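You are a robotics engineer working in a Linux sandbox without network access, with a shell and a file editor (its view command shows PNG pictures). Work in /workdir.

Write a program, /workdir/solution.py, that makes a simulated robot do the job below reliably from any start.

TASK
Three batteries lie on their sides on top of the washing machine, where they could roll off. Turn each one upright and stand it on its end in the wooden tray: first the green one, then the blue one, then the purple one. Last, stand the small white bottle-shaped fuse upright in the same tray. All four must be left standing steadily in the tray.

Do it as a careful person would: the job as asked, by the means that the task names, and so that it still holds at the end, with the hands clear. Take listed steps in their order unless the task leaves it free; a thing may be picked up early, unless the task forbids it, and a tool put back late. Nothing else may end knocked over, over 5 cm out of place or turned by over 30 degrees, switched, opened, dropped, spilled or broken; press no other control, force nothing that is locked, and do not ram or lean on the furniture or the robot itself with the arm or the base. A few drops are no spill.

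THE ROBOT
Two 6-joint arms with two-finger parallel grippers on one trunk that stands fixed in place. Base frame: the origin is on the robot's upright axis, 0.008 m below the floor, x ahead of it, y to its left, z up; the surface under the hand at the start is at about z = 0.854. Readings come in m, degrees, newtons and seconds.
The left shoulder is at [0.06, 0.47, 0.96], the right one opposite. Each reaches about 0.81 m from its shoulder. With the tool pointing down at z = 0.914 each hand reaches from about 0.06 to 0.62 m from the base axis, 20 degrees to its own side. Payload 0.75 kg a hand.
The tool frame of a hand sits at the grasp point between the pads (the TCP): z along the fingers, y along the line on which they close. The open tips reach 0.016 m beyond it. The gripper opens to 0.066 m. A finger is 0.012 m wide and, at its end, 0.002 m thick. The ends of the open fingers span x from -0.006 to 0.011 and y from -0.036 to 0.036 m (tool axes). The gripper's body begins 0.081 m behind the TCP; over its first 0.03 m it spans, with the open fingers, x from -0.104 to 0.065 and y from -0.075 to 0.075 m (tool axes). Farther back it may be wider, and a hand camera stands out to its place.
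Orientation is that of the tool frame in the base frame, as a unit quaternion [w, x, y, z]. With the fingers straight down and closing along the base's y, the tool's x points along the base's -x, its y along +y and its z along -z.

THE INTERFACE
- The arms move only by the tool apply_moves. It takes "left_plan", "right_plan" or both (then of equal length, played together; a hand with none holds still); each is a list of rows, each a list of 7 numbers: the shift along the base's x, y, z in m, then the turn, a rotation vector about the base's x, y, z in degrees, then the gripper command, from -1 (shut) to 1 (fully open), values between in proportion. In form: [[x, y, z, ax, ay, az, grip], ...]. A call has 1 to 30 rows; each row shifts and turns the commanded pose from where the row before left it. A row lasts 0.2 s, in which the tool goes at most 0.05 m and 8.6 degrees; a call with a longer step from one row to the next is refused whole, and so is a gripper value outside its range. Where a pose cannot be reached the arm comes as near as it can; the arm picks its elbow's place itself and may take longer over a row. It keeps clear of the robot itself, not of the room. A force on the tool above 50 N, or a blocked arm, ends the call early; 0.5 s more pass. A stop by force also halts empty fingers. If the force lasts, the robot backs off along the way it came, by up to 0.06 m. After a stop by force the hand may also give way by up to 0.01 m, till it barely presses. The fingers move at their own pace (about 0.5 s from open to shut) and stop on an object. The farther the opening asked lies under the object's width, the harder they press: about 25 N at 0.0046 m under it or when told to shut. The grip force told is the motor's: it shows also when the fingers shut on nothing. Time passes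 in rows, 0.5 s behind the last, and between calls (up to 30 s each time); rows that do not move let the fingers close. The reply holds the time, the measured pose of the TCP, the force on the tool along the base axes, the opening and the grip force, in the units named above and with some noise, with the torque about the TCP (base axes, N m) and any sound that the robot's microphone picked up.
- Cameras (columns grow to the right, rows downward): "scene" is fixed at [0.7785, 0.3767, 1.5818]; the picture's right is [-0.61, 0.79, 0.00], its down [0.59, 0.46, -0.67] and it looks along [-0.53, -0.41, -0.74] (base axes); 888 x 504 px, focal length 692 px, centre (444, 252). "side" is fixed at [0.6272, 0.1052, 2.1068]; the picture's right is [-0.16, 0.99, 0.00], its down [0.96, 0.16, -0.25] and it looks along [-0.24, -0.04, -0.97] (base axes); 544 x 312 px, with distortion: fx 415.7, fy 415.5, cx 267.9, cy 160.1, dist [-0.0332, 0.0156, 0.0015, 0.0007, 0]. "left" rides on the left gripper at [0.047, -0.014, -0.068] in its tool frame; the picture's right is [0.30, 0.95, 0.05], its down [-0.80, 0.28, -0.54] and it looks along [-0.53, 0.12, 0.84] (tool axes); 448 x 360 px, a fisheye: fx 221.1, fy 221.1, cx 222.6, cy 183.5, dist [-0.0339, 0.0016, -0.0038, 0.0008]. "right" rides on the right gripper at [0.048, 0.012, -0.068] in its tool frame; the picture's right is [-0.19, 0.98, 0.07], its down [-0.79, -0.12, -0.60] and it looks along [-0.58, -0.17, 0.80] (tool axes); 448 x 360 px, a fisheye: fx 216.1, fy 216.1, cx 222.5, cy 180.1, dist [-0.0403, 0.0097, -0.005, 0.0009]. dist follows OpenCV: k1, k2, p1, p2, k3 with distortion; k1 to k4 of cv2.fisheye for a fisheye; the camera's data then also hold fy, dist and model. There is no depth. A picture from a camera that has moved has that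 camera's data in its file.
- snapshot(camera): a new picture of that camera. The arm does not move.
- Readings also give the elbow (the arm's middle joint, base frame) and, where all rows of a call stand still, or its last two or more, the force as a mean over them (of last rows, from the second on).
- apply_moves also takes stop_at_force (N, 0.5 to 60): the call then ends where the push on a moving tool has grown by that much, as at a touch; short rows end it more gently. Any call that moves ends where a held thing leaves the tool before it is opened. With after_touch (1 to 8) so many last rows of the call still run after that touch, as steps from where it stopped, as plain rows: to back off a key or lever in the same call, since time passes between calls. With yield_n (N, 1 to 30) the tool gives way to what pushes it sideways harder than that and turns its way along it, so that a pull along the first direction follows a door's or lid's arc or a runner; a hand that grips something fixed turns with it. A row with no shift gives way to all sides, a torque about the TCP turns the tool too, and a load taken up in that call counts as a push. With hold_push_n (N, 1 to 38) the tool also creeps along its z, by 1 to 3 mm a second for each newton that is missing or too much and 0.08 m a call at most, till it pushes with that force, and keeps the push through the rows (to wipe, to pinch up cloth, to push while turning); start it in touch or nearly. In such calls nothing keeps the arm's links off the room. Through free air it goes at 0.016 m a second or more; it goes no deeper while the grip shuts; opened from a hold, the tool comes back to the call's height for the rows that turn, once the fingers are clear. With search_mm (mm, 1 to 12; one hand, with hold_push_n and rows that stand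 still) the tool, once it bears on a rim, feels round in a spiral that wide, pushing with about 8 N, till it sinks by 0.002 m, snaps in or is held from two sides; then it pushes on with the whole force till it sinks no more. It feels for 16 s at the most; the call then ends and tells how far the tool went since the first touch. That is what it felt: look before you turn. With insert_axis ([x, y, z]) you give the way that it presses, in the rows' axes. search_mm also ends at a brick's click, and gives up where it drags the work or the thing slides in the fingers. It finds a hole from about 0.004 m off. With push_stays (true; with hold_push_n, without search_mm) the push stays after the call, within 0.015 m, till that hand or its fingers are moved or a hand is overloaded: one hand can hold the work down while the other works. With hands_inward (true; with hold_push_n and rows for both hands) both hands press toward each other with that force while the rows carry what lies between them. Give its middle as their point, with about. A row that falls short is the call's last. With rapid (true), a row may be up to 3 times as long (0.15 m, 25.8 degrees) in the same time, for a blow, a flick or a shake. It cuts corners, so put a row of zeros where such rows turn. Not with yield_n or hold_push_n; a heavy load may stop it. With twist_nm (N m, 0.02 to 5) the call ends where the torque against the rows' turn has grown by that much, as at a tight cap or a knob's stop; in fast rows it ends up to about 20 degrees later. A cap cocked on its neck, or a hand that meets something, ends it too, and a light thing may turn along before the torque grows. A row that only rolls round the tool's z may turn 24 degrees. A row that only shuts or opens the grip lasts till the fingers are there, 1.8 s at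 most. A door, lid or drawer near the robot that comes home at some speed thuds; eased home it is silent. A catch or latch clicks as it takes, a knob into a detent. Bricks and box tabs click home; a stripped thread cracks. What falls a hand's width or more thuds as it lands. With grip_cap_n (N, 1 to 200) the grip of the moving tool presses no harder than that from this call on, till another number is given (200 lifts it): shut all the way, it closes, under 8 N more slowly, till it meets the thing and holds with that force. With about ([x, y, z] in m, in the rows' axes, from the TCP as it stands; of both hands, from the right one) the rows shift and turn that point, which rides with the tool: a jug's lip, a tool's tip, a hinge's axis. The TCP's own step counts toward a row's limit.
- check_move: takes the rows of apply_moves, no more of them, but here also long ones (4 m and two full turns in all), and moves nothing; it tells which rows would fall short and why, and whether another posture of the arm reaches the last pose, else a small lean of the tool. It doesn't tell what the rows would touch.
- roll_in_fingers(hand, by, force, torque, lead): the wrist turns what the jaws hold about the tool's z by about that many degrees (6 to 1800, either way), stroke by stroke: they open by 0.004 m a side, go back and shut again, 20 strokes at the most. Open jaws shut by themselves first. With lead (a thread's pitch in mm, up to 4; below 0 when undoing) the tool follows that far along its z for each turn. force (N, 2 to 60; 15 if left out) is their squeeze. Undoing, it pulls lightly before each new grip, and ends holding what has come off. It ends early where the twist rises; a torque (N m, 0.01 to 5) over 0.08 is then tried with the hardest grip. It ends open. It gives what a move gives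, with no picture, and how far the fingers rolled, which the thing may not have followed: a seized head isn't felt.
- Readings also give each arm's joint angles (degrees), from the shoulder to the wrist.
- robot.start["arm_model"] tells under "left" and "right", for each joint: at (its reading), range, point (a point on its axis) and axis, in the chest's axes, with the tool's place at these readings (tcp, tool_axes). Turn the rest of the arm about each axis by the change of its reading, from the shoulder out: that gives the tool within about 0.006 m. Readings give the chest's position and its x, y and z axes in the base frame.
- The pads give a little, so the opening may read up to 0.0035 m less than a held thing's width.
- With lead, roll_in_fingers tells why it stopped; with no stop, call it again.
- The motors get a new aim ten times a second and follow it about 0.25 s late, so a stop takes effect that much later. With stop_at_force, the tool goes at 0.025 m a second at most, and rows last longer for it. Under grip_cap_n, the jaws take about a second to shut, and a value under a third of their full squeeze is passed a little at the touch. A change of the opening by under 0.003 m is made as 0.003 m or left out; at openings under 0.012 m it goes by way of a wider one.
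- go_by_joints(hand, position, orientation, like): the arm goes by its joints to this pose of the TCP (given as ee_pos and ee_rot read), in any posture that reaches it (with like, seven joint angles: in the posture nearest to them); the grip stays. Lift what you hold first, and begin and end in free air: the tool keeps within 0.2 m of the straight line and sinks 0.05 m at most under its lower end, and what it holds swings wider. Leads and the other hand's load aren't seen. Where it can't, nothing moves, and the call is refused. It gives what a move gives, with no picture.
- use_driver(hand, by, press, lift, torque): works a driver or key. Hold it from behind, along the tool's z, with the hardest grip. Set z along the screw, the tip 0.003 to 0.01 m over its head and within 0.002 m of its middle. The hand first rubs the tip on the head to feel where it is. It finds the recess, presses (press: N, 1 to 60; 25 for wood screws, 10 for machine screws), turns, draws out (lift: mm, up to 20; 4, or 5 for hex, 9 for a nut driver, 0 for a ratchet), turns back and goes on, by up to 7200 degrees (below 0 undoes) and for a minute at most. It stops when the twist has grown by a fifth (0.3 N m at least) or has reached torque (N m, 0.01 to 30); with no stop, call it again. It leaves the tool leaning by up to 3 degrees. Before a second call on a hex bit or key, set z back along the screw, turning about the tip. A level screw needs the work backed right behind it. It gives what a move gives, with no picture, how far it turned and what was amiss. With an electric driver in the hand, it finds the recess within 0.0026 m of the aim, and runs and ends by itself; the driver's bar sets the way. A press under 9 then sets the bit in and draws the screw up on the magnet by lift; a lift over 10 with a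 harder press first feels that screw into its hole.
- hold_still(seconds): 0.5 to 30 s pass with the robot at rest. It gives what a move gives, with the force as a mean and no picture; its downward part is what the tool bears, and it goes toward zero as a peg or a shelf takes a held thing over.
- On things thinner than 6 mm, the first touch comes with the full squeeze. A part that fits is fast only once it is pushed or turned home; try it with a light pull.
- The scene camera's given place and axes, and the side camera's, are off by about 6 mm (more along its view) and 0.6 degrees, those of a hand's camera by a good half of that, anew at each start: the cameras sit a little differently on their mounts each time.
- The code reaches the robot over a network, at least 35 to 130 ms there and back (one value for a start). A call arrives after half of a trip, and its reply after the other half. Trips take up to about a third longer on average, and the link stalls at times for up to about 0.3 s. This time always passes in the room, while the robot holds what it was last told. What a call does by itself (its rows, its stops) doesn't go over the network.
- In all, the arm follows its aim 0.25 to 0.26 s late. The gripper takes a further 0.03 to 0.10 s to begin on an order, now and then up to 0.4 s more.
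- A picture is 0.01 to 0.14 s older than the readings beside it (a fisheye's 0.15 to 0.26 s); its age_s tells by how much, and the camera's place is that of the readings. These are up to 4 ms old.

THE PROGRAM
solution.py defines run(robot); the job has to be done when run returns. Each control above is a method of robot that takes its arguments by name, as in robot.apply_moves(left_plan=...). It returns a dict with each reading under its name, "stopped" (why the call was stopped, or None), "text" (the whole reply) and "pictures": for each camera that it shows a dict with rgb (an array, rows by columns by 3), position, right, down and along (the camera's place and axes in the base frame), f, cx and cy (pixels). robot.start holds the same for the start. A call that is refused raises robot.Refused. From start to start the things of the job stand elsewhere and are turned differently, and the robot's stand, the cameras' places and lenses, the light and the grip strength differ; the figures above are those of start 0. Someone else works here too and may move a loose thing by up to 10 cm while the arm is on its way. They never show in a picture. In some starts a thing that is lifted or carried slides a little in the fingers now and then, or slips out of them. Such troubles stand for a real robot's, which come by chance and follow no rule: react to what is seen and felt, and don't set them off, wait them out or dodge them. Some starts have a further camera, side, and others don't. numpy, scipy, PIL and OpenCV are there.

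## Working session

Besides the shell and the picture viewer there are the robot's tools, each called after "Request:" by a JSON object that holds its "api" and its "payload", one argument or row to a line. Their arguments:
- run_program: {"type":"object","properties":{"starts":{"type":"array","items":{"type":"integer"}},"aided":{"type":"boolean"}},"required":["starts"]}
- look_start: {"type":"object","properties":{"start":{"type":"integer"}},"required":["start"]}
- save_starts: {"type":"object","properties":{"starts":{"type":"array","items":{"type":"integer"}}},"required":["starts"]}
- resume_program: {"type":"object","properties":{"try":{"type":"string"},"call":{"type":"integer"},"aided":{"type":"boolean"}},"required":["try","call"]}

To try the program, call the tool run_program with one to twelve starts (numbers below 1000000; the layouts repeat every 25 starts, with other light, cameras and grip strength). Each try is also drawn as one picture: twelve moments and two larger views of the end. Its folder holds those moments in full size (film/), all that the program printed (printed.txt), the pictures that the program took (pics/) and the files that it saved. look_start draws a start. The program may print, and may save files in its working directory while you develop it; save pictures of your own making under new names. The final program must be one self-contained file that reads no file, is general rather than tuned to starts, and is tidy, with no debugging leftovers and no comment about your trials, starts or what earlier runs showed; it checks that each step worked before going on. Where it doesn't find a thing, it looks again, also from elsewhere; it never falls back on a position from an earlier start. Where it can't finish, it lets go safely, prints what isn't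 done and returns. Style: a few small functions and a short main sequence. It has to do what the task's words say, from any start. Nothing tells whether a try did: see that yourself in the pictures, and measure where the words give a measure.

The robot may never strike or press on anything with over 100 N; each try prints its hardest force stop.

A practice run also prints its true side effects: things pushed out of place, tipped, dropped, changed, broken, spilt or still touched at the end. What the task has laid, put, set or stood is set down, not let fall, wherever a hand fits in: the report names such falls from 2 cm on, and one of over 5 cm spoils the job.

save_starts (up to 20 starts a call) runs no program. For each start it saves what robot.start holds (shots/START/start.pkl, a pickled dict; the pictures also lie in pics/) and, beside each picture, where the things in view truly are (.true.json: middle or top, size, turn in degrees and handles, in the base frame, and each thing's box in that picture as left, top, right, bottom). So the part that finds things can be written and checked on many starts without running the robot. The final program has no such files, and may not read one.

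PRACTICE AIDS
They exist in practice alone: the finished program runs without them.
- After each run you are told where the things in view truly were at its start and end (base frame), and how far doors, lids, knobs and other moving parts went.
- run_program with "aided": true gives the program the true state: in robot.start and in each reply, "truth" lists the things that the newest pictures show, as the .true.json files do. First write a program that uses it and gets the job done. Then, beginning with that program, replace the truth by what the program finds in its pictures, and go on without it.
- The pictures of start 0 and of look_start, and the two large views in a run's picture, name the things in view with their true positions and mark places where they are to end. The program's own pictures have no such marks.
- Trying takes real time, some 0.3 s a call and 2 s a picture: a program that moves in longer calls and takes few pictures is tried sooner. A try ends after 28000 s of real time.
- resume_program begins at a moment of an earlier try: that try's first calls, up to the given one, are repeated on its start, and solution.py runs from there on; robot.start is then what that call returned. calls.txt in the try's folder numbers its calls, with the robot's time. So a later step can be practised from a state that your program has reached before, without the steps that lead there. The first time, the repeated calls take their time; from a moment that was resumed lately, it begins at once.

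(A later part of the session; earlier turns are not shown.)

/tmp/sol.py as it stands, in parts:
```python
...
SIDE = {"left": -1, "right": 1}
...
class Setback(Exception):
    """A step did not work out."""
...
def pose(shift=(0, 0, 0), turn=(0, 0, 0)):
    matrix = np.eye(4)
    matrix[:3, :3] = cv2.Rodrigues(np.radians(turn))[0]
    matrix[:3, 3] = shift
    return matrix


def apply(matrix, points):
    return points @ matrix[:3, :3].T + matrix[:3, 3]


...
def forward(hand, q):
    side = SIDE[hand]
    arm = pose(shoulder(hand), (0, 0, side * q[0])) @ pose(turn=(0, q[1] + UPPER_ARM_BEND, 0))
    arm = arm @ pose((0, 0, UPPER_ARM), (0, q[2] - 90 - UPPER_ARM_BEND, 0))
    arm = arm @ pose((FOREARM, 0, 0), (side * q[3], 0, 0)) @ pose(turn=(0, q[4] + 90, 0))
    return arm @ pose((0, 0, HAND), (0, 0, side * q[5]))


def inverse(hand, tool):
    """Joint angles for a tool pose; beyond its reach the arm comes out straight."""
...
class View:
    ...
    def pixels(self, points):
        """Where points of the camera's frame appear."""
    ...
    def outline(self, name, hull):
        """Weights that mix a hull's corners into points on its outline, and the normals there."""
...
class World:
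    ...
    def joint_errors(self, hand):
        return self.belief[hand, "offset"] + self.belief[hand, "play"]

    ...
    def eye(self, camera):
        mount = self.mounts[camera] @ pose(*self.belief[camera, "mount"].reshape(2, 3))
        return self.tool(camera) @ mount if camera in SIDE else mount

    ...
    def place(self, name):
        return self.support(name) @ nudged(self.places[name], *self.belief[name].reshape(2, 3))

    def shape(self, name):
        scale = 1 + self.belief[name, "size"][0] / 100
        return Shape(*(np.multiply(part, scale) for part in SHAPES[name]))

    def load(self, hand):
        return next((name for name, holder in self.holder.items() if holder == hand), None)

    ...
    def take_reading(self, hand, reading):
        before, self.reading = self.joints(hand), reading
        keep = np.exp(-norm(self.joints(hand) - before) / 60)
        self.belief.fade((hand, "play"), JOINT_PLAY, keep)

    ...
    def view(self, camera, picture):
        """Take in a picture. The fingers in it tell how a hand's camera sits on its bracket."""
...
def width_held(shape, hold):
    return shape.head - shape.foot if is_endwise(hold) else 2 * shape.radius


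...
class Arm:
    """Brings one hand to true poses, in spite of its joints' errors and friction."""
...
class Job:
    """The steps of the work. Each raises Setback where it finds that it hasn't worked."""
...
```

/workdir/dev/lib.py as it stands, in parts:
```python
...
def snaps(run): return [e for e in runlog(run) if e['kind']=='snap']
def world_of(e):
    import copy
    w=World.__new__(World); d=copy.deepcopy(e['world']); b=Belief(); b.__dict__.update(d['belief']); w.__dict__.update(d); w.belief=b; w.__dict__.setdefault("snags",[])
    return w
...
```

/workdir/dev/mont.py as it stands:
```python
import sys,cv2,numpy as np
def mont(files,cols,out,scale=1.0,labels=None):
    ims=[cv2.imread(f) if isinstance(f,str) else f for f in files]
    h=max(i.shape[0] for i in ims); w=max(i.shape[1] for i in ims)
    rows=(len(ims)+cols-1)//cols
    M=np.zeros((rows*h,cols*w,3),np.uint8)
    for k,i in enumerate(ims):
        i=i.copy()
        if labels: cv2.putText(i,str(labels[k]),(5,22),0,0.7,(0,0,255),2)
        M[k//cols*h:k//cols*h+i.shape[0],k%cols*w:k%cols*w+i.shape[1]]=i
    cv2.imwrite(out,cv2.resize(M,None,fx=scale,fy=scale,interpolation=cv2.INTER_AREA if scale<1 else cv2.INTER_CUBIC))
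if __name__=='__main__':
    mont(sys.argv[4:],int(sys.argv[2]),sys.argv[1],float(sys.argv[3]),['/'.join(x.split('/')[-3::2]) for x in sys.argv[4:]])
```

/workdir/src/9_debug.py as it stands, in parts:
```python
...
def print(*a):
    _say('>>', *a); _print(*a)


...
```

View /workdir/pics/a.png

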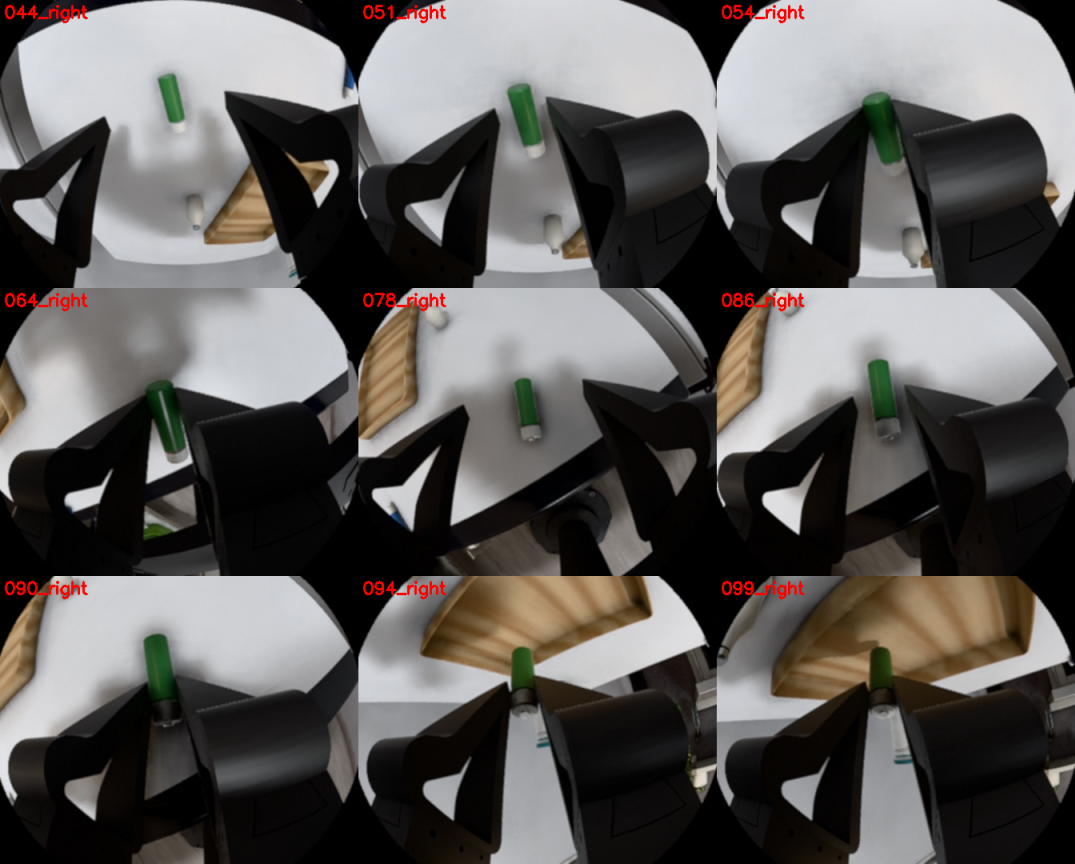

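```bash
cd /workdir/dev; cat > replay.py <<'EOF'
# replay.py RUN START [stop_after_pic]: feed a clean run's pictures through the current code; writes trace + log into the run folder
import sys,glob,json,pickle,os,numpy as np,cv2
run,st=sys.argv[1],sys.argv[2]; slips=set(map(int,sys.argv[3:]))
G={}
exec(''.join(open(f).read() for f in sorted(glob.glob(os.environ.get('SRC','/workdir/src')+'/[0-9]*.py'))),G)
globals().update({k:v for k,v in G.items() if k not in('print','run') and not k.startswith('__')})
start=pickle.load(open(f'/workdir/shots/{st}/start.pkl','rb'))
files=sorted(glob.glob(f'/workdir/runs/{run}/pics/*.png')); files=[f for f in files if '/000_' not in f]
def setpose(w,hand,T,take):
    r=dict(w.reading); r[f'{hand}_ee_pos']=list(T[:3,3]/1000); r[f'{hand}_ee_rot']=list(np.roll(Rotation.from_matrix(T[:3,:3]).as_quat(),1))
    r[f'{hand}_joint angles']=list(np.insert(inverse(hand,T),2,0))
    if take: w.take_reading(hand,r)
    else: w.reading=r
S={'last':0}
def follow(self,path,stride):
    w=self.world
    if S['last'] in slips:
        slips.remove(S['last']); w.reading=dict(w.reading,**{f'{self.hand}_finger_gap':0}); raise Setback('slip')
    setpose(w,self.hand,forward(self.hand,inverse(self.hand,path[-1])-w.joint_errors(self.hand)),True); return 0
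def open_to(self,gap):
    self.opening=min(gap,66); w=self.world
    w.reading=dict(w.reading,**{f'{self.hand}_finger_gap':(self.opening or S['w'])/1000})
Arm.follow,Arm.open_to=follow,open_to
Arm.touch_down=lambda self,t:follow(self,[t],0)
p0=Job.pick
def pick(self,name,move): S['w']=width_held(self.world.shape(name),move.hold)-.9; return p0(self,name,move)
Job.pick=pick
i0=Job.__init__
def init(self,r): i0(self,r); S['world']=self.world
Job.__init__=init
class R:
    Refused=KeyError
    def snapshot(self,camera):
        f=files.pop(0); n,c=os.path.basename(f)[:-4].split('_'); assert c==camera,(f,camera)
        p=json.load(open(f[:-3]+'json')); p['rgb']=cv2.imread(f)[...,::-1].copy(); S['last']=int(n); w=S['world']
        w.reading=dict(w.reading,time=int(n))
        if c in SIDE:
            E=pose(1000*np.array(p['position']),Rotation.from_matrix(np.c_[p['right'],p['down'],p['along']]).as_rotvec(degrees=True))
            setpose(w,c,E@inv(w.mounts[c]),False)
        return {'pictures':{c:p}}
r=R(); r.start=start
os.chdir(f'/workdir/runs/{run}')
try: G['run'](r)
except (AssertionError,IndexError) as e: print('diverged',e)
EOF
time python3 replay.py 018_start203 203 229; grep -v "offsets\|travel level" ../runs/018_start203/trace.txt | cut -c1-300
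```

```text
Setback - blue: isn't where it was seen before
Setback - blue: doesn't lie as it seemed to
Setback - blue: doesn't lie as it seemed to
diverged ('/workdir/runs/018_start203/pics/209_right.png', 'left')
#0 t=4 scene survey
#1 t=5 side survey
#2 t=6 left survey fin 31/32 fin 32/34
#3 t=7 right survey fin 33/35 tra 134/160 tra 133/160 tra 157/160 tra 147/155 gre 37/48(+1.1+1.4) gre 41/48(+0.7+1.8) gre 48/48(+1.3+0.7) blu 38/40(-0.9-2.1) blu 32/39(-0.1+2.3) blu 32/43(-1.0+0.4) blu 42/48(-1.9-0.3) pur 27/48(+0.6+1.5) pur 42/48(+1.8+1.3) pur 27/48(+1.0+1.8) pur 13/16(+0.5-0.8) fu
SURVEY top 847.6 tray [657.9 -79.9] 161U s0.0 green [487.8 -192.0] 5 s0.9 blue [455.8 18.2] -1 s0.1 purple [505.3 186.9] 70 s1.2 fuse [621.1 -181.3] -125U s0.0 missing [] clutter 0 spots 0
#4 t=10 left calibrate fin 16/16 tra 119/130 gre 45/48(+1.4+1.7) blu 47/48(+1.0+1.3) pur 48/48(+1.2-0.2)
#5 t=12 left calibrate fin 27/29 fin 32/33 tra 121/126 gre 36/48(+0.2+2.1) blu 43/48(+1.5+1.9)
#6 t=15 left calibrate fin 15/15 fin 30/31 tra 159/160 blu 19/24(+1.5+1.7) pur 27/27(+0.3+0.6)
#7 t=17 left calibrate fin 31/31 fin 32/33 tra 155/155 pur 48/48(+1.2+0.4)
#8 t=20 left calibrate fin 31/31 tra 36/43 blu 48/48(+1.5+1.7)
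#9 t=25 right calibrate fin 11/15 fin 33/33 tra 67/67 gre 43/48(+1.5+1.3) blu 9/25
#10 t=27 right calibrate fin 32/36 fin 33/33 tra 117/121
#11 t=30 right calibrate fin 33/36 fin 30/30 tra 156/160 gre 48/48(+1.4+0.5)
#12 t=32 right calibrate fin 34/36 fin 22/22 tra 142/144 blu 35/42(+0.9+2.4)
#13 t=35 right calibrate fin 33/36 fin 33/33 tra 112/117 gre 48/48(+0.5+0.3)
#14 t=38 scene survey
#15 t=39 side survey
#16 t=40 left survey fin 17/17 fin 31/33
#17 t=41 right survey fin 33/36 tra 136/160 tra 133/160 tra 159/160 tra 137/145 gre 36/48(+1.1+1.4) gre 42/48(+1.2+1.7) gre 48/48(+1.3+1.0) blu 34/41(+0.8+1.9) blu 34/39(+0.7+1.9) blu 47/47(+1.0-0.5) blu 47/48(-0.6-0.5) pur 28/48(+1.3+1.5) pur 43/48(+1.9+1.1) pur 31/48(+1.1+1.9) pur 26/44(+1.5-0.8) 
SURVEY top 846.9 tray [660.7 -85.2] 160U s0.0 green [490.8 -195.6] 5 s5.1 blue [460.7 14.3] -2 s4.9 purple [510.3 182.4] 72 s3.5 fuse [623.0 -186.3] -124U s0.0 missing [] clutter 66 spots 46
MOVE green right cost 14 tilt -0 -> [466.0 -198.0] open 27
#18 t=44 right pick/pick fin 33/36 fin 33/33
#19 t=45 scene pick/pick/check_others
#20 t=46 side pick/pick/check_others gre 48/48(+1.7+0.7)
#21 t=51 right pick/pick gre 45/48(+2.0+0.8)
    gap 13.3
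#22 t=54 right check_load gre 22/23
    in hand [-6.4 0.1 12.0] pivot -88.2 skew -0.0 gap 13.3 at [491.1 -196.5 853.4] tilt 91.5
#23 t=59 right set_down/check_load gre 23/24
    in hand [-6.4 0.2 11.4] pivot -89.8 skew 0.1 gap 13.3 at [465.3 -198.5 894.4] tilt 86.3 tra 32/38
#24 t=60 scene set_down/check_others
#25 t=61 side set_down/check_others
#26 t=64 right set_down/check_load gre 24/24
    in hand [-6.3 0.2 11.4] pivot -90.3 skew 0.3 gap 13.3 at [466.0 -198.8 867.8] tilt 89.8 tra 31/35
    early 0.0
#27 t=72 scene survey
#28 t=73 side survey
#29 t=74 left survey fin 17/17 fin 31/33
#30 t=75 right survey fin 32/36 fin 14/16 tra 135/160 tra 133/160 tra 159/160 tra 142/150 gre 37/48(+1.0+0.9) gre 45/48(+0.8-1.2) gre 38/48(-0.3+1.0) blu 35/41(+0.9+1.9) blu 34/39(+0.7+2.1) blu 47/47(+0.6-0.4) blu 47/48(-1.1-0.4) pur 26/48 pur 45/48(+1.9+0.7) pur 29/48(+1.0+1.8) pur 2/25 fus 45/48 f
SURVEY top 846.9 tray [660.4 -85.6] 160U s0.0 green [465.0 -198.0] 150 s7.6 blue [460.4 14.1] -2 s5.2 purple [510.4 183.3] 72 s4.3 fuse [622.4 -186.6] -118U s0.0 missing [] clutter 66 spots 45
MOVE green right cost 10 tilt -42 -> [650.0 -114.0]T open 27
#31 t=78 right pick/pick fin 33/36 fin 28/28
#32 t=79 scene pick/pick/check_others
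#33 t=80 side pick/pick/check_others gre 40/44(+0.7+1.0)
#34 t=86 right pick/pick gre 36/41(+0.5+0.7)
    gap 13.3
#35 t=90 right check_load gre 27/27
    in hand [11.4 -0.2 20.9] pivot -131.7 skew 0.2 gap 13.3 at [465.6 -197.6 852.7] tilt 90.2
#36 t=94 right set_down/check_load gre 2/27
    in hand [11.4 -0.2 20.9] pivot -131.7 skew 0.2 gap 13.3 at [649.7 -113.8 925.9] tilt 3.0 tra 99/113
#37 t=95 scene set_down/check_others
#38 t=96 side set_down/check_others
#39 t=99 right set_down/check_load gre 2/28
    in hand [11.4 -0.2 20.9] pivot -131.7 skew 0.2 gap 13.3 at [649.4 -113.9 883.3] tilt 0.3 tra 89/91
    early 0.0
#40 t=110 scene survey
#41 t=111 side survey
#42 t=112 left survey fin 17/17 fin 31/33
#43 t=113 right survey fin 33/36 tra 135/160 tra 133/160 tra 159/160 tra 133/138 gre 34/48(-1.5-2.9) gre 42/48(+1.5+1.8) gre 36/48(+1.3+1.9) gre 26/30(+0.0+0.0) blu 35/41(+0.8+1.9) blu 33/39(+0.7+2.1) blu 46/46(+0.5-0.3) blu 47/48(-1.7-0.6) pur 27/48(+1.3+1.5) pur 43/48(+1.9+1.1) pur 28/48(+1.2+1.9)
SURVEY top 847.0 tray [659.7 -85.8] 160U s0.0 green [650.7 -111.0] -137 s1.2 blue [459.7 14.1] -2 s5.5 purple [510.0 182.0] 72 s5.6 fuse [621.9 -186.8] -125U s0.0 missing [] clutter 66 spots 46
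MOVE green right cost 28 tilt 33 -> [466.0 -198.0] open 27
#44 t=116 right pick/pick fin 34/36 fin 32/34
#45 t=117 scene pick/pick/check_others
#46 t=118 side pick/pick/check_others gre 21/48 gre 36/48(+1.5+0.8)
#47 t=122 right pick/pick gre 12/48 gre 32/48(+1.5+0.4)
    gap 13.3
#48 t=127 right check_load gre 10/27
    in hand [6.9 -0.0 7.1] pivot 123.0 skew 0.0 gap 13.3 at [651.6 -111.2 861.8] tilt 90.4
#49 t=132 right set_down/check_load gre 14/25
    in hand [9.2 0.0 8.9] pivot 123.5 skew 0.0 gap 13.3 at [468.7 -199.2 884.4] tilt 90.7 tra 62/63
#50 t=133 scene set_down/check_others
#51 t=134 side set_down/check_others
#52 t=137 right set_down/check_load gre 14/25
    in hand [9.1 0.0 9.4] pivot 123.6 skew -0.1 gap 13.3 at [466.2 -199.1 868.5] tilt 89.6 tra 52/54
    early 0.0
#53 t=145 scene survey
#54 t=146 side survey
#55 t=147 left survey fin 17/17 fin 31/33
#56 t=148 right survey fin 33/36 tra 133/160 tra 133/160 tra 159/160 tra 132/132 gre 36/48(+1.2+1.0) gre 46/48(+1.2-1.0) gre 38/48(-0.3+0.9) blu 35/41(+0.8+2.0) blu 33/39(+0.7+2.1) blu 45/45(+0.5-0.4) blu 47/48(-1.4-0.7) pur 30/48(+1.3+1.5) pur 43/48(+1.9+1.2) pur 36/48(+1.2+1.9) pur 2/41 fus 43/48 
SURVEY top 847.1 tray [659.5 -85.5] 160U s0.0 green [468.1 -196.6] 150 s2.8 blue [459.9 14.3] -2 s5.7 purple [509.6 182.1] 72 s7.0 fuse [621.8 -186.4] -131U s0.0 missing [] clutter 66 spots 46
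MOVE green right cost 10 tilt -42 -> [649.0 -114.0]T open 27
#57 t=150 right pick/pick fin 33/36 fin 29/29
#58 t=151 scene pick/pick/check_others
#59 t=152 side pick/pick/check_others gre 40/46(+0.9+0.8)
#60 t=155 right pick/pick gre 36/40(+0.7+0.9)
    gap 13.2
#61 t=159 right check_load gre 27/27
    in hand [10.6 -0.1 21.1] pivot -132.4 skew 0.1 gap 13.2 at [467.3 -198.8 852.8] tilt 89.6
#62 t=163 right set_down/check_load gre 28/28
    in hand [11.0 0.1 22.5] pivot -134.7 skew -0.1 gap 13.2 at [670.7 -57.1 920.0] tilt 0.7 tra 80/90
#63 t=164 scene set_down/check_others
#64 t=165 side set_down/check_others
#65 t=167 right set_down/check_load gre 29/30
    in hand [10.8 0.1 22.6] pivot -132.5 skew -0.2 gap 13.2 at [669.6 -56.6 883.5] tilt 3.0 tra 66/72
    early 0.0
#66 t=174 scene survey
#67 t=175 side survey
#68 t=176 left survey fin 17/17 fin 31/33
#69 t=177 right survey fin 32/36 tra 134/160 tra 133/160 tra 156/160 tra 129/140 gre 26/48 gre 0/48 gre 31/45 gre 37/48 blu 34/41(+0.8+1.9) blu 33/39(+0.2+2.1) blu 45/45(+0.9-0.4) blu 46/48(-1.7-0.6) pur 29/48(+1.3+1.5) pur 43/48(+1.9+1.2) pur 36/48(+1.2+2.0) pur 11/22 fus 42/48 fus 40/48 fus 37/37 
SURVEY top 847.2 tray [659.4 -85.2] 160U s0.0 green [669.4 -58.2] 116U s4.2 blue [459.9 14.5] -2 s5.9 purple [509.6 182.3] 72 s8.3 fuse [621.9 -186.5] -136U s0.0 missing [] clutter 65 spots 46
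MOVE blue right cost 14 tilt 33 -> [466.0 -198.0] open 27
#70 t=179 right pick/pick fin 33/35 fin 33/33
#71 t=180 scene pick/pick/check_others
#72 t=181 side pick/pick/check_others blu 0/48 blu 0/48
>> Setback - blue: isn't where it was seen before
#73 t=184 scene survey
#74 t=185 side survey
#75 t=186 left survey fin 17/17 fin 31/33
#76 t=187 right survey fin 33/36 tra 134/160 tra 133/160 tra 156/160 tra 127/132 gre 25/48 gre 0/48 gre 34/46 gre 36/48 blu 40/48(-1.0+1.0) blu 38/41(-0.5+0.6) blu 21/21(-0.5+1.3) blu 45/48(+0.9-0.1) pur 26/48 pur 45/48(+1.9+0.7) pur 33/48(+0.9+1.9) pur 11/41 fus 42/48 fus 41/48 fus 37/37 fus 18/25
SURVEY top 847.3 tray [659.2 -85.2] 160U s0.0 green [669.5 -58.2] 107U s4.2 blue [451.7 -41.1] 133 s0.2 purple [509.8 183.1] 72 s9.1 fuse [621.6 -186.2] -137U s0.0 missing [] clutter 67 spots 46
MOVE blue left cost 15 tilt 33 -> [466.0 -54.0] open 27
#77 t=189 left pick/pick fin 32/32 fin 30/32
#78 t=190 scene pick/pick/check_others
#79 t=191 side pick/pick/check_others blu 38/48(-0.9-0.4)
>> Setback - blue: doesn't lie as it seemed to
#80 t=194 scene survey
#81 t=195 side survey
#82 t=196 left survey fin 32/32 fin 32/34
#83 t=197 right survey fin 33/36 tra 134/160 tra 133/160 tra 155/160 tra 127/132 gre 25/48 gre 0/48 gre 32/47 gre 36/48 blu 45/45(+1.0-1.0) blu 37/42(-0.5+0.7) blu 23/29(-0.5+1.2) blu 46/48(+0.9-0.3) pur 25/48 pur 45/48(+1.9+0.7) pur 34/48(+1.1+1.5) pur 4/40 fus 42/48 fus 41/48 fus 23/37 fus 18/25
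SURVEY top 847.2 tray [659.1 -85.3] 160U s0.0 green [669.0 -58.6] 128U s4.2 blue [451.9 -41.4] 133 s0.2 purple [509.7 182.5] 73 s9.9 fuse [621.7 -186.3] -137U s0.0 missing [] clutter 69 spots 47
MOVE blue left cost 15 tilt 33 -> [466.0 -54.0] open 27
#84 t=199 left pick/pick fin 32/32 fin 30/32
#85 t=200 scene pick/pick/check_others
#86 t=201 side pick/pick/check_others blu 39/48(-0.9-0.3)
>> Setback - blue: doesn't lie as it seemed to
#87 t=204 scene survey
#88 t=205 side survey
#89 t=206 left survey fin 32/32 fin 32/34
#90 t=207 right survey fin 32/36 tra 133/160 tra 133/160 tra 154/160 tra 127/132 gre 26/48 gre 0/48 gre 34/45 gre 37/48 blu 45/45(+1.0-1.0) blu 34/42(+0.5-0.8) blu 24/30(-0.5+1.6) blu 45/48(+0.7-0.3) pur 25/48 pur 45/48(+1.9+0.6) pur 36/48(+1.1+1.7) pur 11/41 fus 41/48 fus 41/48 fus 24/37 fus 18/25
SURVEY top 847.1 tray [658.9 -85.3] 160U s0.0 green [669.1 -58.4] 135U s4.2 blue [452.2 -41.6] 133 s0.0 purple [509.6 182.5] 73 s10.7 fuse [621.5 -186.3] -138U s0.0 missing [] clutter 66 spots 42
MOVE blue left cost 15 tilt 33 -> [466.0 -54.0] open 27
real	1m14.970s
user	1m14.512s
sys	0m0.342s
```

```bash
cd /workdir/dev; cat > t32.py <<'EOF'
from lib import *
S=snaps('018_start203'); ims=[]
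for i in (35,36,39,62,48,49):
    e=S[i]; w=world_of(e); v=w.view(e['camera'],e['picture']); name='green'
    c=(inv(w.eye(v.camera))@w.place(name))[:3,3]; p=v.pixels(c); h=65; k=150/h
    M=np.array([[k,0,150-k*p[0]],[0,k,150-k*p[1]]])
    for src in (e['picture']['rgb'][...,::-1],np.uint8(255*np.dstack([v.hidden,v.like[name],v.like['tray']]))):
        im=cv2.warpAffine(np.ascontiguousarray(src),M,(300,300),flags=cv2.INTER_CUBIC); im=np.uint8(255*(im/255)**.6)
        hull=apply(inv(w.eye(v.camera))@w.place(name),w.shape(name).hull)
        for q in v.pixels(v.outline(name,hull)[0]@hull): cv2.circle(im,tuple(np.int32((M[:,:2]@q+M[:,2])*8).tolist()),8,(255,255,255),-1,cv2.LINE_AA,3)
        ims.append(im)
mont(ims,4,'/workdir/pics/a.png',1,[35,35,36,36,39,39,62,62,48,48,49,49])
EOF
python3 t32.py
```

```text
(no output)
```

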